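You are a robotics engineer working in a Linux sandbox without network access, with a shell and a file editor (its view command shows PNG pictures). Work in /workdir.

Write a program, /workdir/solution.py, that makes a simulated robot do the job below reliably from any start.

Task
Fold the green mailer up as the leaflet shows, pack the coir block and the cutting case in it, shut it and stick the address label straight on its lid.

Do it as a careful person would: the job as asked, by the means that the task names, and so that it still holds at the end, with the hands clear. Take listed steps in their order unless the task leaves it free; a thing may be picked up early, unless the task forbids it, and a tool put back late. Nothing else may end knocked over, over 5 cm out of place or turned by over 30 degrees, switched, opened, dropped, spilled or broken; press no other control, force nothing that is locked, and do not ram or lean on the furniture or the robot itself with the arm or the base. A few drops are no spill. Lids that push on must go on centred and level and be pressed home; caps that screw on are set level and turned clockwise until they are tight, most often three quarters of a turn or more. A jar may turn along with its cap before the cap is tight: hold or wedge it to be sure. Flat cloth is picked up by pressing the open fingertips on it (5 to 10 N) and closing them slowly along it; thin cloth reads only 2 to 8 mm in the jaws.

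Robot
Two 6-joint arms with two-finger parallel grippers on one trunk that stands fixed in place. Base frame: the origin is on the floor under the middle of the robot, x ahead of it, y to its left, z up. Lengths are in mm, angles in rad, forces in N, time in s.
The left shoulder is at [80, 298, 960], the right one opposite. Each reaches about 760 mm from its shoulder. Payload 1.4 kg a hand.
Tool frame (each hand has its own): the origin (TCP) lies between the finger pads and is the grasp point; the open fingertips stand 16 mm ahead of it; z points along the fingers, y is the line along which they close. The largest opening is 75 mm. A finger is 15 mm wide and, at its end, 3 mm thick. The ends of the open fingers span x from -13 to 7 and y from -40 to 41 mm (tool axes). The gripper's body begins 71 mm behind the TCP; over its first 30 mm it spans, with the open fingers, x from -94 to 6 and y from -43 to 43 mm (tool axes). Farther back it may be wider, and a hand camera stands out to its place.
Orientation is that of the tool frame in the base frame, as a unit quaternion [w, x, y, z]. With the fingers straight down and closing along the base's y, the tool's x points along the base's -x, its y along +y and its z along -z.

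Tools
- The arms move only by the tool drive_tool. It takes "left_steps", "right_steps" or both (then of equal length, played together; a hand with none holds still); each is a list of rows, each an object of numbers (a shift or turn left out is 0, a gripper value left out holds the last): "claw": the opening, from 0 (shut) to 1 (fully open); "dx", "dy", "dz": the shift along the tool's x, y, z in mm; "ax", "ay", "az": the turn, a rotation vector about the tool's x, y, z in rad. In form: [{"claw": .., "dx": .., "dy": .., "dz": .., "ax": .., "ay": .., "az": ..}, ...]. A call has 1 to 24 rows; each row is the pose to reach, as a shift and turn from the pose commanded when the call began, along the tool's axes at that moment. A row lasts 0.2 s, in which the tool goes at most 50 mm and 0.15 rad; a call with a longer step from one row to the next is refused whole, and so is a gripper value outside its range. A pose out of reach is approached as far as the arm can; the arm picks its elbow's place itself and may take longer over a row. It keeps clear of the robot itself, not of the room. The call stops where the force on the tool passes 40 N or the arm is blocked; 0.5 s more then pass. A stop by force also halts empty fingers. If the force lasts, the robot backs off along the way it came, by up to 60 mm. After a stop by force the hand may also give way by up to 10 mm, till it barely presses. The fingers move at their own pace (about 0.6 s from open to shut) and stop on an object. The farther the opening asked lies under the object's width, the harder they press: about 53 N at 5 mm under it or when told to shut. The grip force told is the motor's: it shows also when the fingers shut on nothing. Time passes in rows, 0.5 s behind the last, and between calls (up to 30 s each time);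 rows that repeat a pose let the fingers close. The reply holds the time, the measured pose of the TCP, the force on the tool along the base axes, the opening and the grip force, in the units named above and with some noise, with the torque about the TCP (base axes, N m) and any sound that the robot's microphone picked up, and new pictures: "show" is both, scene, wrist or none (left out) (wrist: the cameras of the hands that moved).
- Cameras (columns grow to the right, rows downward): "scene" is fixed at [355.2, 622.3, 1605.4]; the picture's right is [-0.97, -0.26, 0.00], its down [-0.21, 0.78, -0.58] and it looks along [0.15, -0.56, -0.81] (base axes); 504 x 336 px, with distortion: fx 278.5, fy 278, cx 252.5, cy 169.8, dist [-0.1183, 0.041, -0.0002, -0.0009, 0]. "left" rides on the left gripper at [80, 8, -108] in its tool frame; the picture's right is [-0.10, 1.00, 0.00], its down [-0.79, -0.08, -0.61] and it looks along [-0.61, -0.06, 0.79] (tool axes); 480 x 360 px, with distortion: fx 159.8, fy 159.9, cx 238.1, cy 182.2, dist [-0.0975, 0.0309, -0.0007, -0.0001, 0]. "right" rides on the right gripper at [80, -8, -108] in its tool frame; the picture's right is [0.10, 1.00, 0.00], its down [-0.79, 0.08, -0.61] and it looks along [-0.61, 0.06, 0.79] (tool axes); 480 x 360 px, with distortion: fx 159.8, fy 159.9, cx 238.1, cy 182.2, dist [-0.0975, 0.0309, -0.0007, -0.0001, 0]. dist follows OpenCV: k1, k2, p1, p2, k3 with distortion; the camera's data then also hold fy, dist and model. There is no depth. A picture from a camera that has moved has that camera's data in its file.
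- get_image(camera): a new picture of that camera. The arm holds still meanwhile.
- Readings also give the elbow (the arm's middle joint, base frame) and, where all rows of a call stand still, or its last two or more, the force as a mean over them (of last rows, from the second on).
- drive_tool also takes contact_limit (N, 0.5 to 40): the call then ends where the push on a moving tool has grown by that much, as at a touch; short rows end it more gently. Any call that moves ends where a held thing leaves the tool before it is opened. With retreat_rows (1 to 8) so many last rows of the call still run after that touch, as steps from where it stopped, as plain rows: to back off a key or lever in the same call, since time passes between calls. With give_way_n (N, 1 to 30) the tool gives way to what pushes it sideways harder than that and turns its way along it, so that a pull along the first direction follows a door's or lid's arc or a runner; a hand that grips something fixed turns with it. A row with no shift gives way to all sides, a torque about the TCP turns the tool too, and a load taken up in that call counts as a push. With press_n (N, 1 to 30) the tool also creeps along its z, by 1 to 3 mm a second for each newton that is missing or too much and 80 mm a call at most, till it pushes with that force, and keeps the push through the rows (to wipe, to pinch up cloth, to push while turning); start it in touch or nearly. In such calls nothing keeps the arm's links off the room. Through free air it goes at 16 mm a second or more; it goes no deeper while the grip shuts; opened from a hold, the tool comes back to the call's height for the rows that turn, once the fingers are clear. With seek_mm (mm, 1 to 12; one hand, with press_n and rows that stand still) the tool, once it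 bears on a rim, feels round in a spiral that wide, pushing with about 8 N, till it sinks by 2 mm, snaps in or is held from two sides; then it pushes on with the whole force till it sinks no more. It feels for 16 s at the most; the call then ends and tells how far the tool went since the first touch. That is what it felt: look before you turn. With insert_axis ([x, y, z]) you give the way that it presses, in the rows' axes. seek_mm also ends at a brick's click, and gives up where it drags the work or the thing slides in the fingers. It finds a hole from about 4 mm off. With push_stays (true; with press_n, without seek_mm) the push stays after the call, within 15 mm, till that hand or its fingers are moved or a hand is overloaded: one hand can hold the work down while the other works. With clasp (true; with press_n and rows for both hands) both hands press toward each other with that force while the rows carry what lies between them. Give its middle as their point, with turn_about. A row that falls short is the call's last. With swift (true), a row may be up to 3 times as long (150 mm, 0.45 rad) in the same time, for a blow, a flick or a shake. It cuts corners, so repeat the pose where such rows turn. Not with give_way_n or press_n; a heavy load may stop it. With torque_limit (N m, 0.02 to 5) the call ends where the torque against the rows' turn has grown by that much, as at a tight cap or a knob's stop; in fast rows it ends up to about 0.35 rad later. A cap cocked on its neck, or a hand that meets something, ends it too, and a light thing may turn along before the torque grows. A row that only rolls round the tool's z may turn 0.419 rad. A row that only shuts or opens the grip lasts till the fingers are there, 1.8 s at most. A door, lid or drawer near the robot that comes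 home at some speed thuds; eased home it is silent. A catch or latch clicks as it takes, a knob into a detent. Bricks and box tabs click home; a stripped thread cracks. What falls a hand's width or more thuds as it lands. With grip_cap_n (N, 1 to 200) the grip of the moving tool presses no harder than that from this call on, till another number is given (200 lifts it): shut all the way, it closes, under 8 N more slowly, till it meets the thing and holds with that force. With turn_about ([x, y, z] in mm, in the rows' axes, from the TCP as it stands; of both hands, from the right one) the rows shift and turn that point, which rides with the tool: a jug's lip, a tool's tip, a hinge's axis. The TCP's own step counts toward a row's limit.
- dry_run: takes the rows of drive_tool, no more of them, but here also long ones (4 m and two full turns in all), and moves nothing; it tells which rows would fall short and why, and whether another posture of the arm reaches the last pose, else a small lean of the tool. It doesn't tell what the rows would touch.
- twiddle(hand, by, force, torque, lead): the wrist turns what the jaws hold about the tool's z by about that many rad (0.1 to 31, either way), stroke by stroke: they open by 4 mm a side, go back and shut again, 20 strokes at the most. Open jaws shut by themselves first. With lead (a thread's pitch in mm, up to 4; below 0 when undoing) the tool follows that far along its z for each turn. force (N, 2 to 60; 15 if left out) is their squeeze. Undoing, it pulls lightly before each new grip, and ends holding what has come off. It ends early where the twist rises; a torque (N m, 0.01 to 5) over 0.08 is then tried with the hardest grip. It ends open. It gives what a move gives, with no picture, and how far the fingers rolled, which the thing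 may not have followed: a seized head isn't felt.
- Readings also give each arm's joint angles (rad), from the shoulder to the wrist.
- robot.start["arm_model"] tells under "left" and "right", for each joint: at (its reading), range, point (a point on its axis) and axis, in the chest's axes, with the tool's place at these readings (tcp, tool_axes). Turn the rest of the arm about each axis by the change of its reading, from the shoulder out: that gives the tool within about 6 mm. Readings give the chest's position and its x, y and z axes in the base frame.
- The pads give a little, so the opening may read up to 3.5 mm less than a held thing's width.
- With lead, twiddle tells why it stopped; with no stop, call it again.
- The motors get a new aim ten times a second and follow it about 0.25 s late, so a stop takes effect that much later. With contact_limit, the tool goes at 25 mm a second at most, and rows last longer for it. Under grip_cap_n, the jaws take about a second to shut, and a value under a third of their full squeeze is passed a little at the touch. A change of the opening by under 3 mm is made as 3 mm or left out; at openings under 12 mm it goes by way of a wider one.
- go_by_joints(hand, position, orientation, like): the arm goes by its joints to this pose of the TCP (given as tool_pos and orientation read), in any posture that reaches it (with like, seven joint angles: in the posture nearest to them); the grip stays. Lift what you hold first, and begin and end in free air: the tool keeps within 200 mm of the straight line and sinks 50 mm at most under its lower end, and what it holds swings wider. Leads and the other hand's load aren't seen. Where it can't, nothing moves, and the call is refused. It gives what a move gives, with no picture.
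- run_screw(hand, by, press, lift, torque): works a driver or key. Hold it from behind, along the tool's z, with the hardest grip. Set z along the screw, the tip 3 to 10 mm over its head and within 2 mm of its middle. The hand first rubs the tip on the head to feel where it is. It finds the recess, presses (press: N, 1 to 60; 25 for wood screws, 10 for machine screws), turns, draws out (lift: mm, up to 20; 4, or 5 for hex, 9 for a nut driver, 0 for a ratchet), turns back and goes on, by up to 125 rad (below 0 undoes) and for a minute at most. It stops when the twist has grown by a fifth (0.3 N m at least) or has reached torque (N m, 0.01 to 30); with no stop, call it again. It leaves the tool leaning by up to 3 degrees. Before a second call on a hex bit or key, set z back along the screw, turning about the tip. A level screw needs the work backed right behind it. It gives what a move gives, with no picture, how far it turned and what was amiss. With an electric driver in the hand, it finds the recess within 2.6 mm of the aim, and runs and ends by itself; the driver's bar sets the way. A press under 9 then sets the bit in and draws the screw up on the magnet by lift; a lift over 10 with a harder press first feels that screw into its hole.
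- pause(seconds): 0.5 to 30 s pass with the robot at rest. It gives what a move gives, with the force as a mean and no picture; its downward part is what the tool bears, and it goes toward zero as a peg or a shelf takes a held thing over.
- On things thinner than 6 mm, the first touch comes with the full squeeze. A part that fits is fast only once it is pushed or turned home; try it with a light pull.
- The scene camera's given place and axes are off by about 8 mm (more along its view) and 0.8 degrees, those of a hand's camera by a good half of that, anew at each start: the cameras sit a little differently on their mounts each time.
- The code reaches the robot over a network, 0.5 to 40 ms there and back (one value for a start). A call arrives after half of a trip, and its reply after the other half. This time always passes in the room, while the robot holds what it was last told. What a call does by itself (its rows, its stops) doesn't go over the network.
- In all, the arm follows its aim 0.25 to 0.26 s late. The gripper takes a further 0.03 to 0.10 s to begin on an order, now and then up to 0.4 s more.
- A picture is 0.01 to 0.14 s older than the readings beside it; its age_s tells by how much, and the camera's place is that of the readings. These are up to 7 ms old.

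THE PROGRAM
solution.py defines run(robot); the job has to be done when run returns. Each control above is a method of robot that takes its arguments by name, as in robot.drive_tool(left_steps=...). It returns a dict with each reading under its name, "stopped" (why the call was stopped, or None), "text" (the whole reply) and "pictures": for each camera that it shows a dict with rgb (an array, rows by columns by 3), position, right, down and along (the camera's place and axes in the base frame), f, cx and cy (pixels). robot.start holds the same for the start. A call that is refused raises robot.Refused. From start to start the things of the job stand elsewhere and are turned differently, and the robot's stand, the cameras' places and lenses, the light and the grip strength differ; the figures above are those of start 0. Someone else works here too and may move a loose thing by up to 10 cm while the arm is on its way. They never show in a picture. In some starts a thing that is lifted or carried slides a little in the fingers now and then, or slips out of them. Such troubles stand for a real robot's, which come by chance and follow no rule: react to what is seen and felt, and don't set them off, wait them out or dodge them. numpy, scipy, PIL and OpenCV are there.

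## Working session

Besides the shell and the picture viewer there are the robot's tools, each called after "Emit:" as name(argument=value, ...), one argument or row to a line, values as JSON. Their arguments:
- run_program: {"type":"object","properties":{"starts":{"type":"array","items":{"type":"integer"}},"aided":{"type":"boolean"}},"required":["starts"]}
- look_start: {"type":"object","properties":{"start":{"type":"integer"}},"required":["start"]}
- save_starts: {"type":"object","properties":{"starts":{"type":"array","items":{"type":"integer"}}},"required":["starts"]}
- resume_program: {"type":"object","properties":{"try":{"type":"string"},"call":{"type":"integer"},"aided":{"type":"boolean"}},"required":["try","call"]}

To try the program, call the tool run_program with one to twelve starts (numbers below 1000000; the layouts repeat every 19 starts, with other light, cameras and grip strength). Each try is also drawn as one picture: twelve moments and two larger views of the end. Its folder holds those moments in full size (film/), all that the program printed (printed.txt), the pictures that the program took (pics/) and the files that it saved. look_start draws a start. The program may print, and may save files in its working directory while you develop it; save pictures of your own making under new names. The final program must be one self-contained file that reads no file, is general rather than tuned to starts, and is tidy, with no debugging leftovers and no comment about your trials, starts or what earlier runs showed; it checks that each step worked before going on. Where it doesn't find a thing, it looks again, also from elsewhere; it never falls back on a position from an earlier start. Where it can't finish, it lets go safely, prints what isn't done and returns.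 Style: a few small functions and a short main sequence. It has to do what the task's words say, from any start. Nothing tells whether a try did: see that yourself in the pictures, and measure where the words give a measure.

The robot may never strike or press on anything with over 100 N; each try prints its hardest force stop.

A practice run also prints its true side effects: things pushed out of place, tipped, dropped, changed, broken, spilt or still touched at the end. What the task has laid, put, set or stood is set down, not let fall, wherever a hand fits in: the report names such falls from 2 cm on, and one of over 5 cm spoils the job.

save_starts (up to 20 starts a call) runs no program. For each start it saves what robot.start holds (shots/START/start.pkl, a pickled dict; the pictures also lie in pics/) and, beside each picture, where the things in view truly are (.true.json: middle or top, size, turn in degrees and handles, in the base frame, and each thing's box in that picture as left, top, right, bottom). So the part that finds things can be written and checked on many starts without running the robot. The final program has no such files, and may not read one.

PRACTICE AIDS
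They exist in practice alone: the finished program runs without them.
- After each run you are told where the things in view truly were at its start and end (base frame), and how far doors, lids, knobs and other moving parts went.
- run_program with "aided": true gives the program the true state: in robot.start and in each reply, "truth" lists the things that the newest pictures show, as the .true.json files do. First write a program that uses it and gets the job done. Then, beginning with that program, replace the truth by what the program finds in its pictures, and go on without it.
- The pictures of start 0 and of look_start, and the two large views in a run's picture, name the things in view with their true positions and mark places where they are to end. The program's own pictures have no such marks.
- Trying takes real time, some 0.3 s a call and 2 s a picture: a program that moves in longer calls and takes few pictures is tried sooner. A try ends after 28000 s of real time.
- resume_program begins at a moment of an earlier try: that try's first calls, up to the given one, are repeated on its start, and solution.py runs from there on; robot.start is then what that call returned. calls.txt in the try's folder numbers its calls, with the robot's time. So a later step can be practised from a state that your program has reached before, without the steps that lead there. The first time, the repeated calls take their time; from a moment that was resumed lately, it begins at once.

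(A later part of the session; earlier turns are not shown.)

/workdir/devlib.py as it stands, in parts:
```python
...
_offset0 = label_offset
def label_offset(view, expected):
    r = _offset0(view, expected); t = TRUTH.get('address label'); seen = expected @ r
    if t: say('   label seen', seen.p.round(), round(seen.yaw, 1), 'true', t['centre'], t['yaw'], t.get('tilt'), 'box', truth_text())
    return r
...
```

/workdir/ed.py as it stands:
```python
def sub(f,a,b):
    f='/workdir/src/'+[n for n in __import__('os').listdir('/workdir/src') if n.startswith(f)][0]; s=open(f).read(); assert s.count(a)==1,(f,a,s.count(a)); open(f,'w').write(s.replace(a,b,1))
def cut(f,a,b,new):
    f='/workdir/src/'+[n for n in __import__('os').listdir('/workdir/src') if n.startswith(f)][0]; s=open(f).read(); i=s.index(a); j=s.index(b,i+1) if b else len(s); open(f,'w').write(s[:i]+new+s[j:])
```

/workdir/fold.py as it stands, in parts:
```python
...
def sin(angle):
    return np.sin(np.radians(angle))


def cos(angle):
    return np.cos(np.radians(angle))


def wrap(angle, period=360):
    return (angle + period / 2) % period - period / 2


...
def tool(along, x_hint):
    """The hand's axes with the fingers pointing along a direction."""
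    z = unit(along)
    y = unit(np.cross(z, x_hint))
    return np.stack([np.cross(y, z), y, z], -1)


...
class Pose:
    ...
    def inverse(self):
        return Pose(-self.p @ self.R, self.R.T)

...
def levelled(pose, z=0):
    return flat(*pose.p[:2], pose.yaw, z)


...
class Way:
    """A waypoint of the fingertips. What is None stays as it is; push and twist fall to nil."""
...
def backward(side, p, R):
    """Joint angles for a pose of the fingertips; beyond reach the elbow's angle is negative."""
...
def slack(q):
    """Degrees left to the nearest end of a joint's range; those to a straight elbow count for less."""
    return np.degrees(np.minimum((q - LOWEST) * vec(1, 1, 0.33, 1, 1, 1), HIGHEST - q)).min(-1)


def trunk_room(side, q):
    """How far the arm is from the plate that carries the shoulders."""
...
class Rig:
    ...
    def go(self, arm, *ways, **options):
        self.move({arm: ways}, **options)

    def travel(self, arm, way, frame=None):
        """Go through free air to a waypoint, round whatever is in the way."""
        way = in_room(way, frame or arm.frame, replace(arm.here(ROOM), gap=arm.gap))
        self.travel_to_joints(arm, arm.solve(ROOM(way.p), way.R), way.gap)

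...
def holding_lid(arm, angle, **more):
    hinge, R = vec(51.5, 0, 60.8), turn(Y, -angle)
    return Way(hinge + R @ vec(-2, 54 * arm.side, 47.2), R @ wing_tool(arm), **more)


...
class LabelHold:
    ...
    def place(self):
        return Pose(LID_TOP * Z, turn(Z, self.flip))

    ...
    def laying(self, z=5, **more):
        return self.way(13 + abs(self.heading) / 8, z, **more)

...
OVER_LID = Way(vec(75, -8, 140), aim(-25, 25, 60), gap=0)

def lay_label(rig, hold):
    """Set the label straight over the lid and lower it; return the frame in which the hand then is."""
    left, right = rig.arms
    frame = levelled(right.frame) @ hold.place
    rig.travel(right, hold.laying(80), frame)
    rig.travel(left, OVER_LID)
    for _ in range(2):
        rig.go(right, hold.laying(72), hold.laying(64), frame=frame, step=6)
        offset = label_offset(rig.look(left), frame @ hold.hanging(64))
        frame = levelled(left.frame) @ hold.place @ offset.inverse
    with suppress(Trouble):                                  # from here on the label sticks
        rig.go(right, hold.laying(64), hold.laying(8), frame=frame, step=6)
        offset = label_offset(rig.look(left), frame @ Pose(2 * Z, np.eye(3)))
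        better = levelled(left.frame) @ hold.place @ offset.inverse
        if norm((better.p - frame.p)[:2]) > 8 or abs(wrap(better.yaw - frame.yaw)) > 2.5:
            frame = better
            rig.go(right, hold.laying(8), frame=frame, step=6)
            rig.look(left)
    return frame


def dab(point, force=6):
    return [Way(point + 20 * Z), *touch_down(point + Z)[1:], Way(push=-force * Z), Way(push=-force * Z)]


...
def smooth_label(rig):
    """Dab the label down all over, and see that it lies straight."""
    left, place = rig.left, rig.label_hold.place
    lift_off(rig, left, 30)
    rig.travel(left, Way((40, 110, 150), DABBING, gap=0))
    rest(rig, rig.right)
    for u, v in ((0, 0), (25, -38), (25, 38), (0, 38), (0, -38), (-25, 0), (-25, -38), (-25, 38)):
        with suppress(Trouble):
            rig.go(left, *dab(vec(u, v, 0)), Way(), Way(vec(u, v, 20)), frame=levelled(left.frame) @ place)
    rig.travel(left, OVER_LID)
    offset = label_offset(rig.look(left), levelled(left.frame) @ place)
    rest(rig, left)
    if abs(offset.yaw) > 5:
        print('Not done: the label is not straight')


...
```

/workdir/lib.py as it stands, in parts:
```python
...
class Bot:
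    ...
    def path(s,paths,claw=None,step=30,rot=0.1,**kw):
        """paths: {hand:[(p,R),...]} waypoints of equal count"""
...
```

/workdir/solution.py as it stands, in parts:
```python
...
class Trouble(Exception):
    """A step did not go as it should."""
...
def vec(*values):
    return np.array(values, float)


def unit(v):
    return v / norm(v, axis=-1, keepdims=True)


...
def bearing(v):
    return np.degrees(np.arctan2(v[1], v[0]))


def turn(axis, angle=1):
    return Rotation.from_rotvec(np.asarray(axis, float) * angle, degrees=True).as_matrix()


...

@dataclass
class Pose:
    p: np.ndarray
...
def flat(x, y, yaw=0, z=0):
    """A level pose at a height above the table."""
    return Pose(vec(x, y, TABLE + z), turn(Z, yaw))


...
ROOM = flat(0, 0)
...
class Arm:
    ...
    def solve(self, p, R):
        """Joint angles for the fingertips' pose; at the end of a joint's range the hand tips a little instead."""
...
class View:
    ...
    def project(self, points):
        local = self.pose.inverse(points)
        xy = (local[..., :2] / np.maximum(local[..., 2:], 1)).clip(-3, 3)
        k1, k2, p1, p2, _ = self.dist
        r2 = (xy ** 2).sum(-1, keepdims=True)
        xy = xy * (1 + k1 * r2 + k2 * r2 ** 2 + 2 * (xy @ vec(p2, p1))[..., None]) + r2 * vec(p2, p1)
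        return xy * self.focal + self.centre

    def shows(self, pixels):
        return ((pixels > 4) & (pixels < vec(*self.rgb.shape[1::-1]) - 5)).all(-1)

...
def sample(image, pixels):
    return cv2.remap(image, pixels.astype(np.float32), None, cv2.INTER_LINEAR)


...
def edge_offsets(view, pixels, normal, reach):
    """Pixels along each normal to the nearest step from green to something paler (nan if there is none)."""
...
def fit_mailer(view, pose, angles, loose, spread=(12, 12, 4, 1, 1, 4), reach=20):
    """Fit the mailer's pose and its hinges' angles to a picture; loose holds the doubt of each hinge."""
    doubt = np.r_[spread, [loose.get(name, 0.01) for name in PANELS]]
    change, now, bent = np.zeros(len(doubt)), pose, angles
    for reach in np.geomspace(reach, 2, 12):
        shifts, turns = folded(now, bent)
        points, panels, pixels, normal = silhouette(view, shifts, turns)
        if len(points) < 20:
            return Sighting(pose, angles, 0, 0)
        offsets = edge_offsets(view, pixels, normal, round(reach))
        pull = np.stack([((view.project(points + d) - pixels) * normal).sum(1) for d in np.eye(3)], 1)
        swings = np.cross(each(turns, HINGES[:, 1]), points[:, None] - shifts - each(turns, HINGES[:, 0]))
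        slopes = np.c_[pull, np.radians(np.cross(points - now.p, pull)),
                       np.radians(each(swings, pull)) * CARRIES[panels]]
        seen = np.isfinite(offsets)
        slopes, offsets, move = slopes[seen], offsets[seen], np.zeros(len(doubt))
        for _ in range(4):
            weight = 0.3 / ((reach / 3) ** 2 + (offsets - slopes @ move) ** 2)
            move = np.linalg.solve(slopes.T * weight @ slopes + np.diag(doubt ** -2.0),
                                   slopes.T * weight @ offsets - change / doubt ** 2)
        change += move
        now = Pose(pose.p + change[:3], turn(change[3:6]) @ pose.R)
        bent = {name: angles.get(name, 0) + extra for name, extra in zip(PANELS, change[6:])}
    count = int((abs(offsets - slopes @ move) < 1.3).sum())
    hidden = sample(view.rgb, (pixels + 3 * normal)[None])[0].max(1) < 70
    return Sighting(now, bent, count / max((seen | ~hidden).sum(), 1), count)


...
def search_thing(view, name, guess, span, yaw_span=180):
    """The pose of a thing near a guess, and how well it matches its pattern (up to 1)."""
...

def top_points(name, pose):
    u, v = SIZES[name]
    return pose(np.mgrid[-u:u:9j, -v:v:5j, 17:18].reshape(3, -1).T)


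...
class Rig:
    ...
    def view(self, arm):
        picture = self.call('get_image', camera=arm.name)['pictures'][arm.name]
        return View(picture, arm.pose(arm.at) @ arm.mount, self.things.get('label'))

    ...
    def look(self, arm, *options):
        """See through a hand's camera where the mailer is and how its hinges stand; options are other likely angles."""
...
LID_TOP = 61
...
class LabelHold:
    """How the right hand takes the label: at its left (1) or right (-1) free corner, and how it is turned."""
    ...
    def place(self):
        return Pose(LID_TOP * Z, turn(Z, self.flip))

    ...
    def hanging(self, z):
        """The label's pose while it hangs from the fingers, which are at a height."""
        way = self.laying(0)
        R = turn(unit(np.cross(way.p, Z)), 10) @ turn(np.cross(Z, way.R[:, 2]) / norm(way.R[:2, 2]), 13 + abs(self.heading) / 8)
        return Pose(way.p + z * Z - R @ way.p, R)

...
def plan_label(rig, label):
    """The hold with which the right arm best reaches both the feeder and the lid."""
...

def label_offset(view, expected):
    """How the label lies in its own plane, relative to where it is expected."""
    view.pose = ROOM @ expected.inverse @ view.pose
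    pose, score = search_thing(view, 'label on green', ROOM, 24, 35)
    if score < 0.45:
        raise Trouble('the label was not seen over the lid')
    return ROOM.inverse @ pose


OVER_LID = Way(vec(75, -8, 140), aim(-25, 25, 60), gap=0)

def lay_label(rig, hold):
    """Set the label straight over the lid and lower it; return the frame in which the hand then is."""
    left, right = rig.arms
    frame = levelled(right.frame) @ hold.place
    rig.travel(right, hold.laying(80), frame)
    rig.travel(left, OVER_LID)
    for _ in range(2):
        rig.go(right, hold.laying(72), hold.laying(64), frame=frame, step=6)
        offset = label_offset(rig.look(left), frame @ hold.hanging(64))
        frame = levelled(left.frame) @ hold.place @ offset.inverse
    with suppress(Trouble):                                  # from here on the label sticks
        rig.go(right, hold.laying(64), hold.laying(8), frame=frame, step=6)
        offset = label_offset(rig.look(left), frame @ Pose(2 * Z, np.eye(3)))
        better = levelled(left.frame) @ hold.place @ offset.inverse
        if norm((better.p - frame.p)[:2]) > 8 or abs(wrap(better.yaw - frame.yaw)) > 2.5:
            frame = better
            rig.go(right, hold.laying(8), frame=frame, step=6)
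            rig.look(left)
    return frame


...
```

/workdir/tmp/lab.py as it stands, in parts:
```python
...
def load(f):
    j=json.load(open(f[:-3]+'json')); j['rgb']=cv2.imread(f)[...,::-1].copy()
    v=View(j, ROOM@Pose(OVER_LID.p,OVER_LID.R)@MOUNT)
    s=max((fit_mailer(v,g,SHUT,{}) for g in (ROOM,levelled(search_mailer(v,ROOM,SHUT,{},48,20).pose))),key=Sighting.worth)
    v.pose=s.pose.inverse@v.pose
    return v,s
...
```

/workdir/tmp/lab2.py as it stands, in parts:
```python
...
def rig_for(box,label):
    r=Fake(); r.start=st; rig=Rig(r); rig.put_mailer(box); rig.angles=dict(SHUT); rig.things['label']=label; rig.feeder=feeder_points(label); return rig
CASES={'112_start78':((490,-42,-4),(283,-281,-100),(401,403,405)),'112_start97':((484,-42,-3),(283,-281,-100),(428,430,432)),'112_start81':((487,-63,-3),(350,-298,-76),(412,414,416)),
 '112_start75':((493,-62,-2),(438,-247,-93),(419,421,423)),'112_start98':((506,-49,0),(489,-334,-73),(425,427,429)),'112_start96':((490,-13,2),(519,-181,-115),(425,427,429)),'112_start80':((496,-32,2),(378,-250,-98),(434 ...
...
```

```bash
cd /workdir && python3 - <<'E'
import cv2, numpy as np, glob
fs=['runs/112_start97/pics/404_left.png','runs/109_start63/pics/401_left.png']
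L=sorted(glob.glob('runs/109_start66/pics/*.png'))[-12:]; print([l[-13:] for l in L])
fs+=L[-10:]
t=[]
for f in fs:
    a=cv2.imread(f); cv2.putText(a,f[5:],(2,14),0,.5,(0,255,255),1); t.append(cv2.resize(a,None,fx=.85,fy=.85,interpolation=cv2.INTER_AREA))
cv2.imwrite('tmp/c.png',np.vstack([np.hstack(t[i:i+4]) for i in range(0,12,4)]))
E
cat runs/109_start66/printed.txt
```

```text
['358_right.png', '361_right.png', '367_right.png', '378_right.png', '387_right.png', '389_right.png', '/401_left.png', '413_right.png', '/419_left.png', '/421_left.png', '/423_left.png', '/457_left.png']
stick_label: the mailer was not seen
smooth_label: no free way for the right arm
```

View /workdir/tmp/c.png

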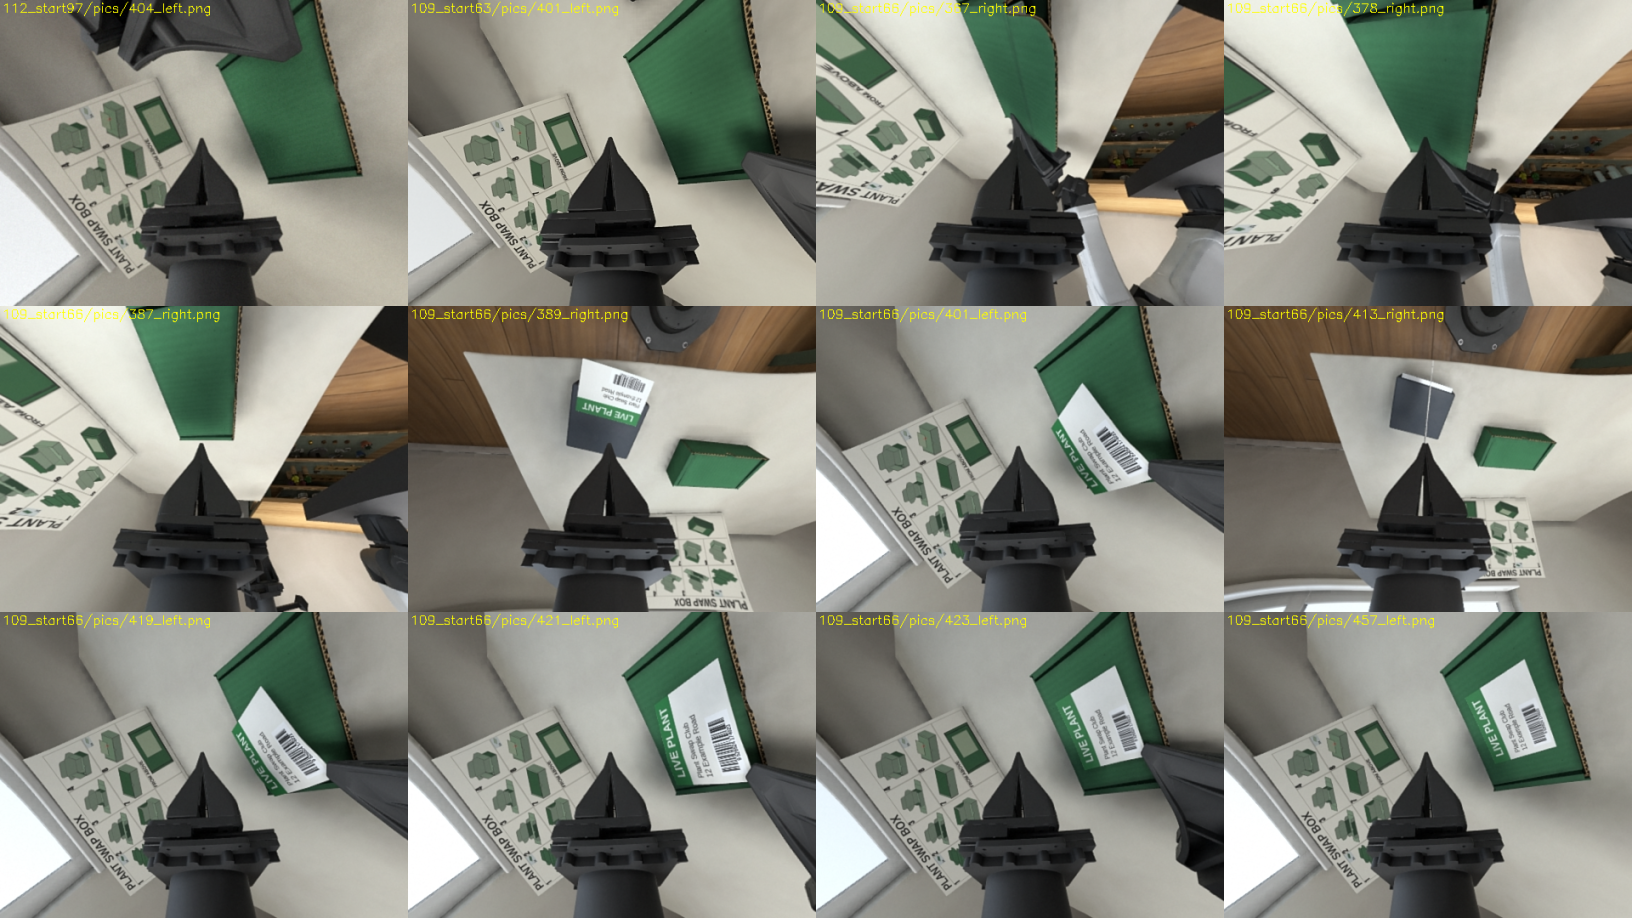

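```bash
cd /workdir && cat > tmp/e.py <<'E'
from ed import *
sub('3_', '''def top_points(name, pose):''', '''WHITE_RIM = np.array([(u, v, -np.sign(u), 0) for u in (-35, 13) for v in range(-46, 47, 4)] +     # with inward normals
                     [(u, v, 0, -np.sign(v)) for u in range(-32, 11, 3) for v in (-50, 50)], float)


def fit_label(view, rough, sag):
    """Refine the label's pose by the rim of its white part; from end to end it sags by about an angle."""
    rim, inward = WHITE_RIM[:, :2], WHITE_RIM[:, 2:]
    change, doubt = np.zeros(7), vec(15, 15, 8, 10, 10, 10, 8)

    def placed(change):
        return rough @ Pose(change[:3], turn(change[3:6]))

    def pixels(change, points):
        return view.project(placed(change)(np.c_[points, -np.radians(sag + change[6]) * points[:, 1] ** 2 / 200]))

    for reach in np.geomspace(8, 2, 10):
        now = pixels(change, rim)
        normal = unit((pixels(change, rim + inward[:, ::-1]) - now)[:, ::-1] * vec(1, -1))
        normal *= np.sign(((pixels(change, rim + inward) - now) * normal).sum(1))[:, None]
        offsets = edge_offsets(view, now, normal, round(reach))
        white = sample(view.rgb, (now + normal * (np.nan_to_num(offsets) + 2.5)[:, None])[None])[0].min(1) > 100
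        seen = np.isfinite(offsets) & view.shows(now) & white
        slopes = np.stack([((pixels(change + d, rim) - now) * normal).sum(1) for d in np.eye(7)], 1)
        move, misses = robust_step(slopes[seen], offsets[seen], change, doubt, 2, reach / 4)
        change += move
    return placed(change) if (abs(misses) < 0.8).sum() > 35 else rough


def top_points(name, pose):''')
sub('3_', '''        slopes, offsets, move = slopes[seen], offsets[seen], np.zeros(len(doubt))
        for _ in range(4):
            weight = 0.3 / ((reach / 3) ** 2 + (offsets - slopes @ move) ** 2)
            move = np.linalg.solve(slopes.T * weight @ slopes + np.diag(doubt ** -2.0),
                                   slopes.T * weight @ offsets - change / doubt ** 2)
        change += move
''', '''        move, misses = robust_step(slopes[seen], offsets[seen], change, doubt, 0.3, reach / 3)
        change += move
''')
sub('3_', "count = int((abs(offsets - slopes @ move) < 1.3).sum())", "count = int((abs(misses) < 1.3).sum())")
sub('3_', '''@dataclass
class Sighting:''', '''def robust_step(slopes, offsets, change, doubt, trust, scale):
    """The further change of some parameters that explains most of the offsets, and what is left of them."""
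    move = np.zeros(len(doubt))
    for _ in range(4):
        weight = trust / (scale ** 2 + (offsets - slopes @ move) ** 2)
        move = np.linalg.solve(slopes.T * weight @ slopes + np.diag(doubt ** -2.0), slopes.T * weight @ offsets - change / doubt ** 2)
    return move, offsets - slopes @ move


@dataclass
class Sighting:''')
cut('8q', 'def label_offset(', 'OVER_LID =', '''def label_offset(view, frame, hanging=None):
    """How the label would lie in a level frame, if it were laid flat from where it hangs or lies."""
    expected = hanging or Pose(2 * Z, np.eye(3))
    view.pose = ROOM @ (frame @ expected).inverse @ view.pose
    rough, score = search_thing(view, 'label on green', ROOM, 24, 35)
    if score < 0.45:
        raise Trouble('the label was not seen over the lid')
    pose = expected @ ROOM.inverse @ fit_label(view, rough, 22 if hanging else 0)
    quaternion = Rotation.from_matrix(pose.R).as_quat()
    return Pose(pose.p * vec(1, 1, 0), turn(Z, 2 * bearing(quaternion[[3, 2]])))


''')
sub('8q', "offset = label_offset(rig.look(left), frame @ hold.hanging(64))", "offset = label_offset(rig.look(left), frame, hold.hanging(64))")
sub('8q', "offset = label_offset(rig.look(left), frame @ Pose(2 * Z, np.eye(3)))", "offset = label_offset(rig.look(left), frame)")
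sub('8q', "return Pose(LID_TOP * Z, turn(Z, self.flip))", "return Pose(vec(2, 0, LID_TOP), turn(Z, self.flip))")
E
PYTHONPATH=.:$PYTHONPATH python3 tmp/e.py && ./build final && cat > tmp/lab3.py <<'E'
from lab2 import *
import time
H={'112_start96':LabelHold(-1,15,-90,22,0)}
for run,(b,l,ns) in CASES.items():
    hold=H.get(run) or plan_label(rig_for(flat(*b),flat(l[0],l[1],l[2]+90,75)),flat(l[0],l[1],l[2]+90,75)); print(run,hold)
    ns=list(ns)+[int(sorted(glob.glob(f'runs/{run}/pics/*_left.png'))[-1][-12:-9])]
    for i,n in enumerate(ns):
        v,s=load(f'runs/{run}/pics/{n}_left.png'); t=time.time()
        o=label_offset(v,hold.place,hold.hanging(64) if i<2 else None); print('  ',n,o.p,round(o.yaw,1),round(time.time()-t,2))
hold=LabelHold(1,-15,90,22,0)
for n in (401,419,421,423,457):
    v,s=load(f'runs/109_start66/pics/{n}_left.png')
    try: o=label_offset(v,hold.place,hold.hanging(64) if n<423 else None); print(n,s.match,s.count,o.p,o.yaw)
    except Trouble as e: print(n,e)
E
python3 tmp/lab3.py; cp final_v1.py solution.py
```

```text
112_start78 LabelHold(corner=-1, heading=75, roll=-90, pitch=45, flip=0)
   401 [-12.1   2.6   0. ] 0.4 0.28
   403 [ -5.4 -11.1   0. ] 1.8 0.27
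   405 [-11.   -3.7   0. ] 3.6 0.27
   428 [-10.  -6.   0.] 4.0 0.27
112_start97 LabelHold(corner=-1, heading=75, roll=-90, pitch=45, flip=0)
   428 [-9.7 -7.4  0. ] 0.1 0.27
   430 [-6.3 -6.7  0. ] 3.4 0.27
   432 [-10.6  -1.8   0. ] 3.2 0.27
   455 [-11.8  -4.5   0. ] 2.7 0.27
112_start81 LabelHold(corner=1, heading=-90, roll=-90, pitch=15, flip=180)
   412 [ 3.1 11.7  0. ] 1.5 0.27
   414 [5.5 4.2 0. ] -1.0 0.27
   416 [ 9.7 -1.   0. ] -4.5 0.26
   437 [9.7 0.8 0. ] -4.1 0.33
112_start75 LabelHold(corner=1, heading=-15, roll=90, pitch=22, flip=0)
   419 [2.5 3.7 0. ] 5.7 0.27
   421 [-4.9  1.5  0. ] 1.8 0.28
   423 [-4.9  3.1  0. ] 2.3 0.26
   447 [-4.8  3.3  0. ] 2.1 0.26
112_start98 LabelHold(corner=-1, heading=45, roll=-90, pitch=22, flip=0)
   425 [-11.3  -4.9   0. ] -1.5 0.29
   427 [-3.6 -0.6  0. ] -0.4 0.28
   429 [-3.7 -2.2  0. ] -0.6 0.27
   451 [-3.7 -2.7  0. ] -0.6 0.27
112_start96 LabelHold(corner=-1, heading=15, roll=-90, pitch=22, flip=0)
   425 [ 1.7 -7.8  0. ] -13.0 0.27
   427 [-4.6 -2.   0. ] -1.0 0.28
   429 [ 0.3 -3.3  0. ] -3.6 0.28
   453 [-1.8  0.2  0. ] -0.3 0.28
112_start80 LabelHold(corner=1, heading=-15, roll=90, pitch=30, flip=0)
   434 [-4.8 11.8  0. ] 5.5 0.29
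   436 [-1.1  3.   0. ] 1.2 0.27
   438 [-1.8 -0.7  0. ] 2.3 0.27
   460 [-2.1 -0.7  0. ] 2.5 0.27
401 the label was not seen over the lid
419 the label was not seen over the lid
421 0.776 97 [-6.   4.4  0. ] 1.4481026637185022
423 0.8 92 [-1.2  2.5  0. ] 0.6144954438531731
457 0.8130081300813008 100 [-1.5  2.1  0. ] 0.94000745212615
```

```bash
cd /workdir && cat > tmp/lab4.py <<'E'
from lab2 import *
import fold
for f,holds in (('112_start97/pics/404',[LabelHold(-1,75,-90,45,0)]),('109_start63/pics/401',[LabelHold(1,-15,90,22,0),LabelHold(1,0,90,22,0)]),('109_start66/pics/401',[LabelHold(1,-15,90,22,0),LabelHold(1,15,90,22,0)]),('109_start66/pics/419',[LabelHold(1,-15,90,22,0),LabelHold(1,15,90,22,0)]),('109_start66/pics/421',[LabelHold(1,-15,90,22,0),LabelHold(1,15,90,22,0)])):
  for hold in holds:
    for span in (24,32,40):
        v,s=load(f'runs/{f}_left.png'); e=hold.hanging(64); v.pose=ROOM@(hold.place@e).inverse@v.pose
        r,sc=search_thing(v,'label on green',ROOM,span,35); p=fit_label(v,r,22); o=e@ROOM.inverse@p
        print(f,hold.heading,span,f'box {s.match:.2f}/{s.count}',round(sc,2),(ROOM.inverse@r).p,round(r.yaw),'fit' if p is not r else 'nofit',o.p,round(o.yaw))
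E
python3 tmp/lab4.py
```

```text
112_start97/pics/404 75 24 box 0.72/87 0.14 [-37.2 -37.2   0. ] 29 nofit [-37.1 -37.   65.3] 25
112_start97/pics/404 75 32 box 0.72/87 0.27 [-44. -44.   0.] 38 nofit [-43.4 -42.6  69.9] 34
112_start97/pics/404 75 40 box 0.72/87 0.45 [-53.2  45.6   0. ] 0 nofit [-57.7  35.4  27.2] -2
109_start63/pics/401 -15 24 box 0.85/87 0.24 [-37.2  37.2   0. ] -36 nofit [-36.6  36.7  67. ] -35
109_start63/pics/401 -15 32 box 0.85/87 0.36 [-45.2  38.8   0. ] -26 nofit [-44.1  37.8  70. ] -24
109_start63/pics/401 -15 40 box 0.85/87 0.41 [-52.4  18.2   0. ] -17 nofit [-51.3  17.3  68. ] -14
109_start63/pics/401 0 24 box 0.85/87 0.24 [-37.2  37.2   0. ] -36 nofit [-36.6  36.8  67. ] -35
109_start63/pics/401 0 32 box 0.85/87 0.35 [-43.6  42.    0. ] -26 nofit [-42.7  41.3  69.7] -25
109_start63/pics/401 0 40 box 0.85/87 0.42 [-52.   17.8   0. ] -16 nofit [-50.8  17.   68.7] -14
109_start66/pics/401 -15 24 box 0.43/53 0.43 [15.  13.6  0. ] 21 fit [14.5 15.2 44.4] 27
109_start66/pics/401 -15 32 box 0.43/53 0.43 [15.  13.6  0. ] 21 fit [14.5 15.2 44.4] 27
109_start66/pics/401 -15 40 box 0.43/53 0.43 [15.  13.6  0. ] 21 fit [14.5 15.2 44.4] 27
109_start66/pics/401 15 24 box 0.43/53 0.4 [11.6 18.   0. ] 20 fit [15.1 14.7 43.2] 27
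109_start66/pics/401 15 32 box 0.43/53 0.4 [11.6 18.   0. ] 20 fit [15.1 14.7 43.2] 27
109_start66/pics/401 15 40 box 0.43/53 0.4 [11.6 18.   0. ] 20 fit [15.1 14.7 43.2] 27
109_start66/pics/419 -15 24 box 0.59/69 0.41 [11.2 10.   0. ] 23 fit [12.5 13.3 44.5] 25
109_start66/pics/419 -15 32 box 0.59/69 0.41 [11.2 10.   0. ] 23 fit [12.5 13.3 44.5] 25
109_start66/pics/419 -15 40 box 0.59/69 0.41 [11.2 10.   0. ] 23 fit [12.5 13.3 44.5] 25
109_start66/pics/419 15 24 box 0.59/69 0.32 [ 8.  15.4  0. ] 15 fit [12.5 13.3 44.4] 25
109_start66/pics/419 15 32 box 0.59/69 0.32 [ 8.  15.4  0. ] 15 fit [12.5 13.3 44.4] 25
109_start66/pics/419 15 40 box 0.59/69 0.32 [ 8.  15.4  0. ] 15 fit [12.5 13.3 44.4] 25
109_start66/pics/421 -15 24 box 0.78/97 0.53 [-6.4 -1.   0. ] 2 fit [-6.   4.4 42.6] 4
109_start66/pics/421 -15 32 box 0.78/97 0.53 [-6.4 -1.   0. ] 2 fit [-6.   4.4 42.6] 4
109_start66/pics/421 -15 40 box 0.78/97 0.53 [-6.4 -1.   0. ] 2 fit [-6.   4.4 42.6] 4
109_start66/pics/421 15 24 box 0.78/97 0.38 [-7.6 12.6  0. ] 1 fit [-6.   4.4 42.6] 4
109_start66/pics/421 15 32 box 0.78/97 0.38 [-7.6 12.6  0. ] 1 fit [-6.   4.4 42.6] 4
109_start66/pics/421 15 40 box 0.78/97 0.38 [-7.6 12.6  0. ] 1 fit [-6.   4.4 42.6] 4
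```

```bash
cd /workdir && cat > tmp/e.py <<'E'
from ed import *
sub('3_', '"""Refine the label\'s pose by the rim of its white part; from end to end it sags by about an angle."""', '"""The label\'s pose by the rim of its white part, or None; from end to end it sags by about an angle."""')
sub('3_', "> 35 else rough", "> 35 else None")
sub('8q', '''    if score < 0.45:
        raise Trouble('the label was not seen over the lid')
    pose = expected @ ROOM.inverse @ fit_label(view, rough, 22 if hanging else 0)
''', '''    fitted = fit_label(view, rough, 22 if hanging else 0)
    if score < (0.25 if fitted else 0.45):
        raise Trouble('the label was not seen over the lid')
    pose = expected @ ROOM.inverse @ (fitted or rough)
''')
cut('8q', 'def lay_label(', 'def dab(', '''def aim_label(rig, frame, hanging=None):
    """The frame in which the right hand would have the label straight on the lid, and how far that is from the present one."""
    try:
        view = rig.look(rig.left)
    except Trouble:                                          # a label that hangs askew hides much of the mailer
        view = rig.view(rig.left)
    better = levelled(rig.left.frame) @ rig.label_hold.place @ label_offset(view, frame, hanging).inverse
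    return better, max(norm(better.p - frame.p), 3 * abs(wrap(better.yaw - frame.yaw)))


def lay_label(rig, hold):
    """Set the label straight over the lid and lower it; return the frame in which the hand then is."""
    left, right = rig.arms
    frame = levelled(right.frame) @ hold.place
    rig.travel(right, hold.laying(80), frame)
    rig.travel(left, OVER_LID)
    for _ in range(5):
        rig.go(right, hold.laying(72), hold.laying(64), frame=frame, step=6)
        frame, amiss = aim_label(rig, frame, hold.hanging(64))
        if amiss < 4:
            break
    with suppress(Trouble):                                  # from here on the label sticks
        rig.go(right, hold.laying(72), hold.laying(8), frame=frame, step=6)
        better, amiss = aim_label(rig, frame)
        if amiss > 10:
            frame = better
            rig.go(right, hold.laying(8), frame=frame, step=6)
            rig.look(left)
    return frame


''')
E
PYTHONPATH=.:$PYTHONPATH python3 tmp/e.py && sed -i 's/^def label_offset(view, expected):/def label_offset(view, frame, hanging=None):/; s/r = _offset0(view, expected); t = TRUTH.get(.address label.); seen = expected @ r/r = _offset0(view, frame, hanging); t = TRUTH.get("address label"); seen = frame @ r; say("   label offset", r.p[:2], round(r.yaw, 1))/' devlib.py && grep -n -A3 "^def label_offset" devlib.py; for r in runs/10[4-8]_*; do n=${r##*start}; [ -f $r/stick_label.pkl ] && echo $r layout $((n%19)) $(grep -h "===== stick_label" $r/log.txt) $(grep -h LabelHold $r/log.txt | head -1); done
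```

```text
92:def label_offset(view, frame, hanging=None):
93-    r = _offset0(view, frame, hanging); t = TRUTH.get("address label"); seen = frame @ r; say("   label offset", r.p[:2], round(r.yaw, 1))
94-    if t: say('   label seen', seen.p.round(), round(seen.yaw, 1), 'true', t['centre'], t['yaw'], t.get('tilt'), 'box', truth_text())
95-    return r
runs/104_start21 layout 2 ===== stick_label call 369 1178s LabelHold(corner=-1, heading=90, roll=-90, pitch=45, flip=0)
runs/104_start25 layout 6 ===== stick_label call 352 1151s LabelHold(corner=1, heading=-15, roll=90, pitch=22, flip=0)
runs/104_start28 layout 9 ===== stick_label call 346 1096s LabelHold(corner=1, heading=-15, roll=90, pitch=45, flip=0)
runs/104_start32 layout 13 ===== stick_label call 448 1452s LabelHold(corner=1, heading=0, roll=90, pitch=15, flip=0)
runs/104_start35 layout 16 ===== stick_label call 381 1232s LabelHold(corner=1, heading=-15, roll=90, pitch=30, flip=0)
runs/104_start37 layout 18 ===== stick_label call 363 1147s LabelHold(corner=1, heading=-15, roll=90, pitch=22, flip=0)
runs/104_start40 layout 2 ===== stick_label call 369 1205s LabelHold(corner=-1, heading=90, roll=-90, pitch=45, flip=0)
runs/104_start41 layout 3 ===== stick_label call 360 1142s LabelHold(corner=1, heading=-30, roll=90, pitch=22, flip=0)
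runs/104_start43 layout 5 ===== stick_label call 433 1288s LabelHold(corner=1, heading=-30, roll=90, pitch=45, flip=0)
runs/104_start45 layout 7 ===== stick_label call 353 1107s LabelHold(corner=1, heading=-15, roll=90, pitch=30, flip=0)
runs/105_start32 layout 13 ===== stick_label call 371 1191s LabelHold(corner=1, heading=0, roll=90, pitch=15, flip=0)
runs/105_start38 layout 0 ===== stick_label call 353 1154s LabelHold(corner=1, heading=-15, roll=90, pitch=38, flip=0)
runs/105_start40 layout 2 ===== stick_label call 344 1139s LabelHold(corner=-1, heading=90, roll=-90, pitch=45, flip=0)
runs/105_start42 layout 4 ===== stick_label call 378 1212s LabelHold(corner=1, heading=-15, roll=90, pitch=38, flip=0)
runs/105_start48 layout 10 ===== stick_label call 366 1200s LabelHold(corner=-1, heading=45, roll=-90, pitch=15, flip=0)
runs/105_start49 layout 11 ===== stick_label call 358 1171s LabelHold(corner=1, heading=-15, roll=90, pitch=38, flip=0)
runs/105_start53 layout 15 ===== stick_label call 352 1153s LabelHold(corner=-1, heading=60, roll=-90, pitch=38, flip=0)
runs/105_start62 layout 5 ===== stick_label call 382 1227s LabelHold(corner=1, heading=-30, roll=90, pitch=45, flip=0)
runs/107_start39 layout 1 ===== stick_label call 363 1318s LabelHold(corner=-1, heading=-15, roll=90, pitch=38, flip=0)
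runs/107_start44 layout 6 ===== stick_label call 377 1292s LabelHold(corner=1, heading=-15, roll=90, pitch=15, flip=0)
runs/107_start46 layout 8 ===== stick_label call 340 1230s LabelHold(corner=-1, heading=-15, roll=90, pitch=30, flip=0)
runs/107_start47 layout 9 ===== stick_label call 452 1451s LabelHold(corner=-1, heading=90, roll=-90, pitch=38, flip=0)
runs/107_start50 layout 12 ===== stick_label call 374 1286s LabelHold(corner=-1, heading=60, roll=-90, pitch=15, flip=0)
runs/107_start51 layout 13 ===== stick_label call 371 1329s LabelHold(corner=1, heading=-15, roll=90, pitch=15, flip=0)
runs/107_start52 layout 14 ===== stick_label call 393 1334s LabelHold(corner=-1, heading=60, roll=-90, pitch=15, flip=0)
runs/107_start54 layout 16 ===== stick_label call 381 1277s LabelHold(corner=1, heading=-15, roll=90, pitch=30, flip=0)
runs/107_start55 layout 17 ===== stick_label call 357 1306s LabelHold(corner=1, heading=-15, roll=90, pitch=30, flip=0)
runs/107_start56 layout 18 ===== stick_label call 354 1256s LabelHold(corner=1, heading=-15, roll=90, pitch=22, flip=0)
runs/107_start57 layout 0 ===== stick_label call 355 1245s LabelHold(corner=1, heading=-15, roll=90, pitch=38, flip=0)
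runs/107_start59 layout 2 ===== stick_label call 376 1310s LabelHold(corner=-1, heading=90, roll=-90, pitch=45, flip=0)
runs/108_start57 layout 0 ===== stick_label call 361 1167s
```

```bash
cd /workdir && ls -d runs/06[6-8]* runs/08[1-5]* ; ls runs/067_start0/pics | grep png | tail -12; ls runs/083*/pics | grep png | tail -12; python3 - <<'E'
import cv2, numpy as np, glob
fs=sorted(glob.glob('runs/067_start0/pics/*right.png'))[-3:]
t=[cv2.resize(cv2.imread(f)[0:200,130:350],None,fx=2.5,fy=2.5,interpolation=cv2.INTER_CUBIC) for f in fs]
g=[cv2.resize(cv2.imread(f)[30:230,250:470],None,fx=2.5,fy=2.5,interpolation=cv2.INTER_CUBIC) for f in ('runs/112_start78/pics/405_left.png','runs/112_start81/pics/414_left.png','runs/112_start78/pics/403_left.png')]
cv2.imwrite('tmp/c.png',np.vstack([np.hstack(t),np.hstack(g)]))
E
```

```text
runs/066_start0
runs/067_start0
runs/068_start0
runs/081_start1
runs/082_start1
runs/083_start1
runs/084_start1
runs/085_start1
268_right.png
268_scene.png
269_right.png
270_right.png
271_right.png
272_right.png
273_right.png
274_right.png
275_right.png
276_right.png
276_scene.png
412_right.png
414_right.png
416_right.png
```

View /workdir/tmp/c.png

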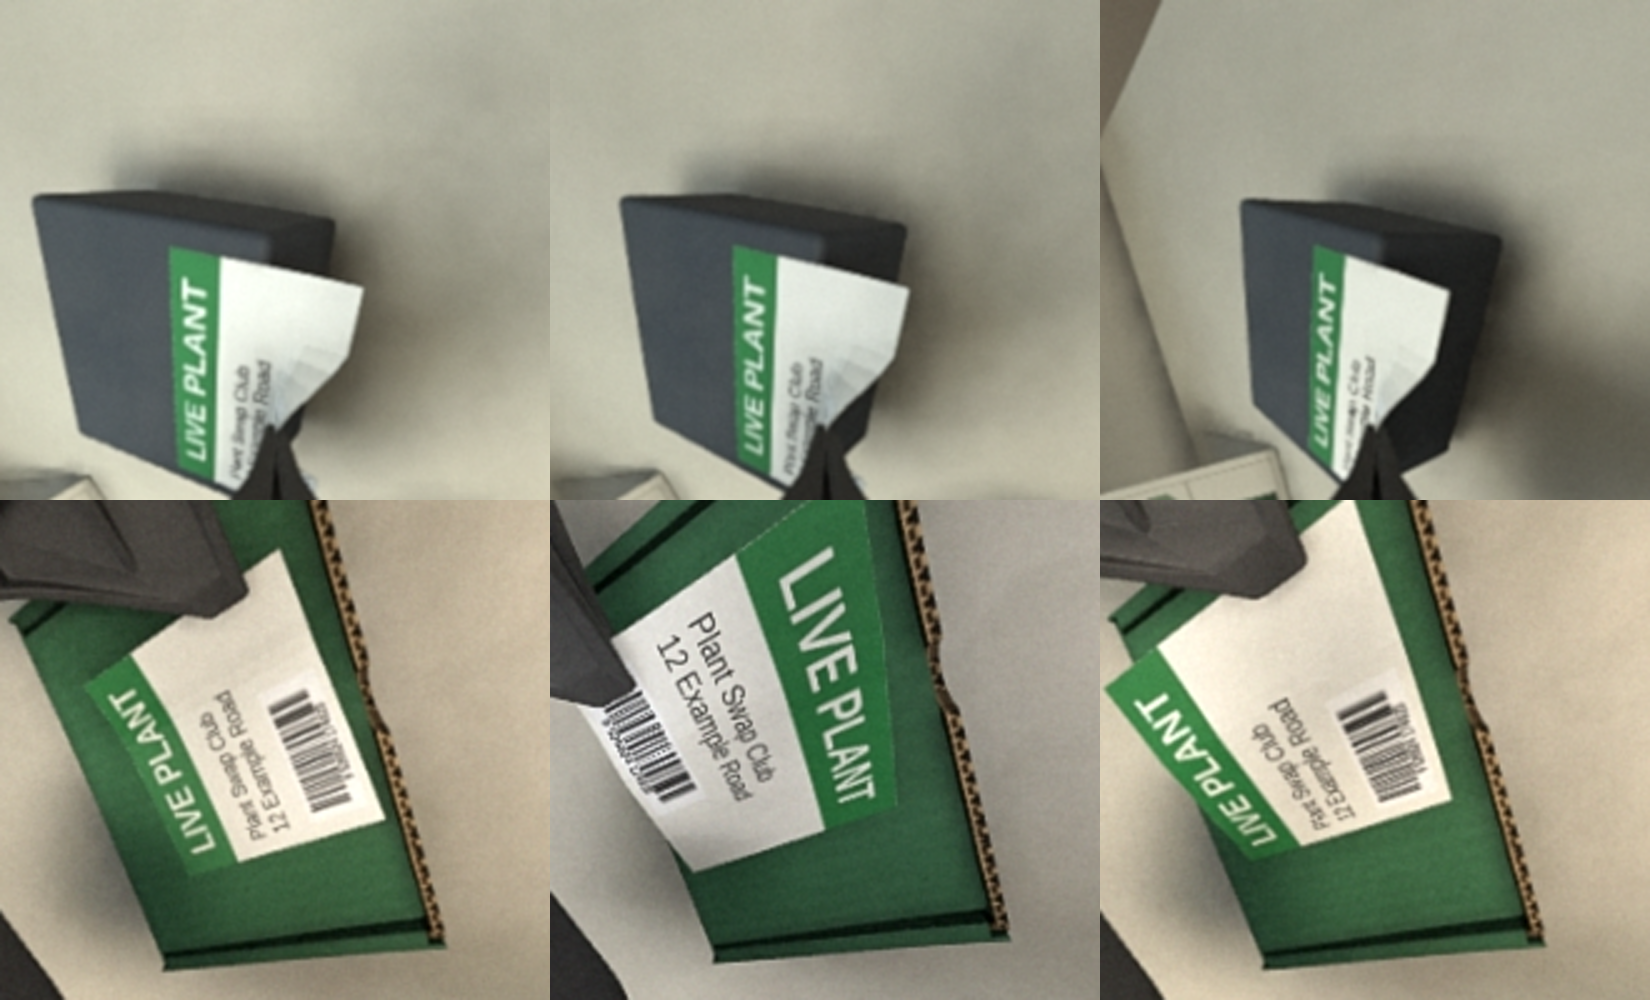

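```bash
cd /workdir && cat > tmp/e.py <<'E'
from ed import *
sub('8q', "for u, v in ((0, 0), (25, -38), (25, 38), (0, 38), (0, -38), (-25, 0), (-25, -38), (-25, 38)):", "for v, u in product((0, 14, 28, 42, -14, -28, -42), (0, 14, 27, -14, -27)):")
E
PYTHONPATH=.:$PYTHONPATH python3 tmp/e.py; ./build final; cp final_v1.py solution.py
cat > tmp/r.py <<'E'
import sys; sys.path.insert(0,'/workdir')
from fold import *
np.set_printoptions(precision=0,suppress=True)
def in_slit(depth,yaw,lean=47,gap=45,u=-40):
    R = turn(Y, 9) @ turn(Z, yaw) @ tool(vec(0, -sin(lean), -cos(lean)), Z)
    return Way(vec(u,79,69)+depth*vec(sin(yaw),-cos(yaw),0)-R[:,1]*(gap/2+1.5),R,gap)
for box in (flat(485,-15,5),flat(510,-55,3),flat(485,-60,-3),flat(460,0,10)):
    for w,n in ((holding_lid(type('A',(),{'side':1}),64),'hold'),(in_slit(-30,25),'out'),(in_slit(11,25),'in'),(in_slit(11,40),'yaw')):
        q=backward(1,box(w.p),box.R@w.R); print(box.p[:2],n,np.degrees(q),round(float(slack(q))),round(float(trunk_room(1,q))))
E
python3 tmp/r.py; grep -n "def touch_down" -A8 src/*.py; grep -n "def lift_off" -A8 src/*.py; grep -n "def let_go" -A10 src/*.py; ./lg 111_start57 345 380 | head -60
```

```text
[485. -15.] hold [-16.  55. 115. -69.  56.  73.] 5 116
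[485. -15.] out [ -11.   32.  117.    4.   36. -143.] -25 166
[485. -15.] in [ -16.   35.  111.    4.   33. -148.] -30 180
[485. -15.] yaw [ -21.   31.  120.   -7.   21. -165.] -47 147
[510. -55.] hold [-20.  57. 104. -61.  55.  73.] 13 149
[510. -55.] out [ -15.   37.  107.    8.   35. -146.] -28 194
[510. -55.] in [ -20.   41.   99.    9.   32. -150.] -32 208
[510. -55.] yaw [ -24.   36.  108.   -2.   20. -167.] -49 174
[485. -60.] hold [-20.  57. 105. -60.  61.  75.] 14 148
[485. -60.] out [ -14.   37.  105.   13.   38. -138.] -20 200
[485. -60.] in [ -19.   41.   98.   13.   35. -144.] -26 212
[485. -60.] yaw [ -23.   35.  109.   -0.   24. -161.] -43 173
[460.   0.] hold [-17.  54. 125. -80.  50.  71.] -6 72
[460.   0.] out [ -11.   26.  130.   -7.   33. -149.] -31 124
[460.   0.] in [ -17.   30.  123.   -6.   30. -154.] -36 140
[460.   0.] yaw [ -23.   26.  130.  -15.   16. -172.] -54 113
src/7_walls.py:8:def touch_down(point):
src/7_walls.py-9-    return [Way(point + height * Z) for height in (18, 11, 6, 3, 0)]
src/7_walls.py-10-
src/7_walls.py-11-
src/7_walls.py-12-def press(rig, arm, point, R, push):
src/7_walls.py-13-    """Hold the card down with the shut fingertips."""
src/7_walls.py-14-    rig.travel(arm, Way(vec(*point, 50), R, gap=0))
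src/7_walls.py-15-    rig.go(arm, *touch_down(vec(*point, 3)), Way(push=push * Z), Way(push=push))
src/7_walls.py-16-    arm.holds, arm.grasped = 'floor', 0
src/7_walls.py:19:def lift_off(rig, arm, height=40):
src/7_walls.py-20-    rig.go(arm, Way(), Way(arm.here().p + height * Z))
src/7_walls.py-21-    arm.holds = None
src/7_walls.py-22-
src/7_walls.py-23-
src/7_walls.py-24-def pinch(rig, arm, part, thickness=2.3):
src/7_walls.py-25-    rig.go(arm, Way(gap=0), Way(), grip_cap_n=200)
src/7_walls.py-26-    if abs(arm.width - thickness) > 1 + thickness / 5:
src/7_walls.py-27-        raise Trouble(f'the {part} is not in the {arm.name} hand')
src/7_walls.py:31:def let_go(rig, arm, gap=40, distance=70):
src/7_walls.py-32-    rig.go(arm, Way(gap=gap), Way(), behind(arm.here(), distance))
src/7_walls.py-33-    arm.holds = None
src/7_walls.py-34-
src/7_walls.py-35-
src/7_walls.py-36-MIDDLE = Pose(32 * X, np.eye(3))
src/7_walls.py-37-FAR_PAIRS = [((0, 150), (0, -150)), ((-80, 115), (80, -115)), ((80, 115), (-80, -115)),
src/7_walls.py-38-             ((-80, 115), (160, -105)), ((160, 105), (-80, -115)), ((232, 0), (-85, 0))]
src/7_walls.py-39-
src/7_walls.py-40-
src/7_walls.py-41-def outstretched(arm, p):
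345 tuck_flap r [ -3   0 107] d [ 0 -1  1] |  coir[-3 -8 13] cutt[-1 -8 30] Lwing:172 lid:65 flap:105 Rwing:90 @[512 -54] 5.1 tilt 1
   options 0.76/71 0.48/45
346 LOOK tuck_flap r 0.76/71 [512 -58   1] 5.8 tilt [-0.2 -0.3] err [ 0.2 -3.9] 0.6 lid:70/65 flap:103/105 Lwing:172/172 Rwing:93/90
347 hand_over_lid r [-9  0 95] d [-2  1 -3] |  coir[-3 -8 13] cutt[-1 -8 30] Lwing:172 lid:65 flap:105 Rwing:90 @[512 -54] 5.1 tilt 1
348 hand_over_lid l [ 9 54 81] d [-9 -3 -1] w 6.2 |  coir[-3 -9 11] cutt[-2 -8 28] Lwing:172 lid:62 flap:105 Rwing:90 @[511 -54] 4.6
349 hand_over_lid l [-10 151  94] d [ 1  1 -3] w 22.3 |  coir[ -3 -10  11] cutt[-1 -9 28] lid:62 flap:105 Rwing:90 Lwing:103 @[511 -52] 4.6
350 square_left_wing l [-47 145 112] d [-1 -1 -1] w 22.3 |  coir[ -3 -10  11] cutt[-1 -9 28] lid:62 flap:105 Rwing:90 Lwing:103 @[511 -52] 4.6
351 LOOK square_left_wing l 0.75/88 [515 -54   0] 6.8 tilt [ 0.6 -0.5] err [ 4.1 -1.9] 2.2 lid:63/62 flap:103/105 Lwing:100/103 Rwing:93/90
352 square_left_wing l [-51  92  84] d [-1 -1 -1] w 22.3 |  coir[ -3 -10  11] cutt[-1 -9 28] lid:62 flap:105 Lwing:103 Rwing:90 @[510 -52] 4.6
354 square_left_wing l [-53  66  70] d [-1  3 -2] w 22.3 |  coir[-2 -8 11] cutt[ 0 -9 28] lid:63 flap:105 Lwing:106 Rwing:89 @[513 -63] 4.0
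355 square_left_wing l [-49  66  70] d [ 5  6 -2] w 22.3 |  coir[-3 -9 11] cutt[-1 -9 28] lid:63 flap:105 Lwing:109 Rwing:89 @[514 -65] 2.3
356 square_left_wing l [-47  91  83] d [14  3  2] |  coir[-2 -9 11] cutt[ 0 -8 28] lid:63 flap:105 Lwing:101 Rwing:89 @[514 -66] 0.0
357 square_left_wing l [-47 145 112] d [0 1 1] |  coir[-2 -9 11] cutt[ 0 -8 28] lid:63 flap:105 Lwing:101 Rwing:89 @[514 -66] 0.0
358 shut_lid r [-18   0  65] d [-7  0 -7] |  coir[-2 -9 11] cutt[ 0 -8 28] lid:91 flap:88 Lwing:101 Rwing:89 @[514 -66] 0.0
360 lift_off r [-18   0 145] d [-2  3 -3] |  coir[-2 -9 11] cutt[ 0 -8 28] lid:91 flap:88 Lwing:101 Rwing:89 @[514 -66] 0.0
   options 0.84/88 0.84/73 0.67/62
362 LOOK shut_lid r 0.84/88 [511 -69   3] 1.6 tilt [ 1.2 -0.3] err [-2.3 -3.3] 1.6 lid:83/91 flap:90/88 Lwing:100/101 Rwing:93/89
===== stick_label call 362 125s
end 362 125s
```

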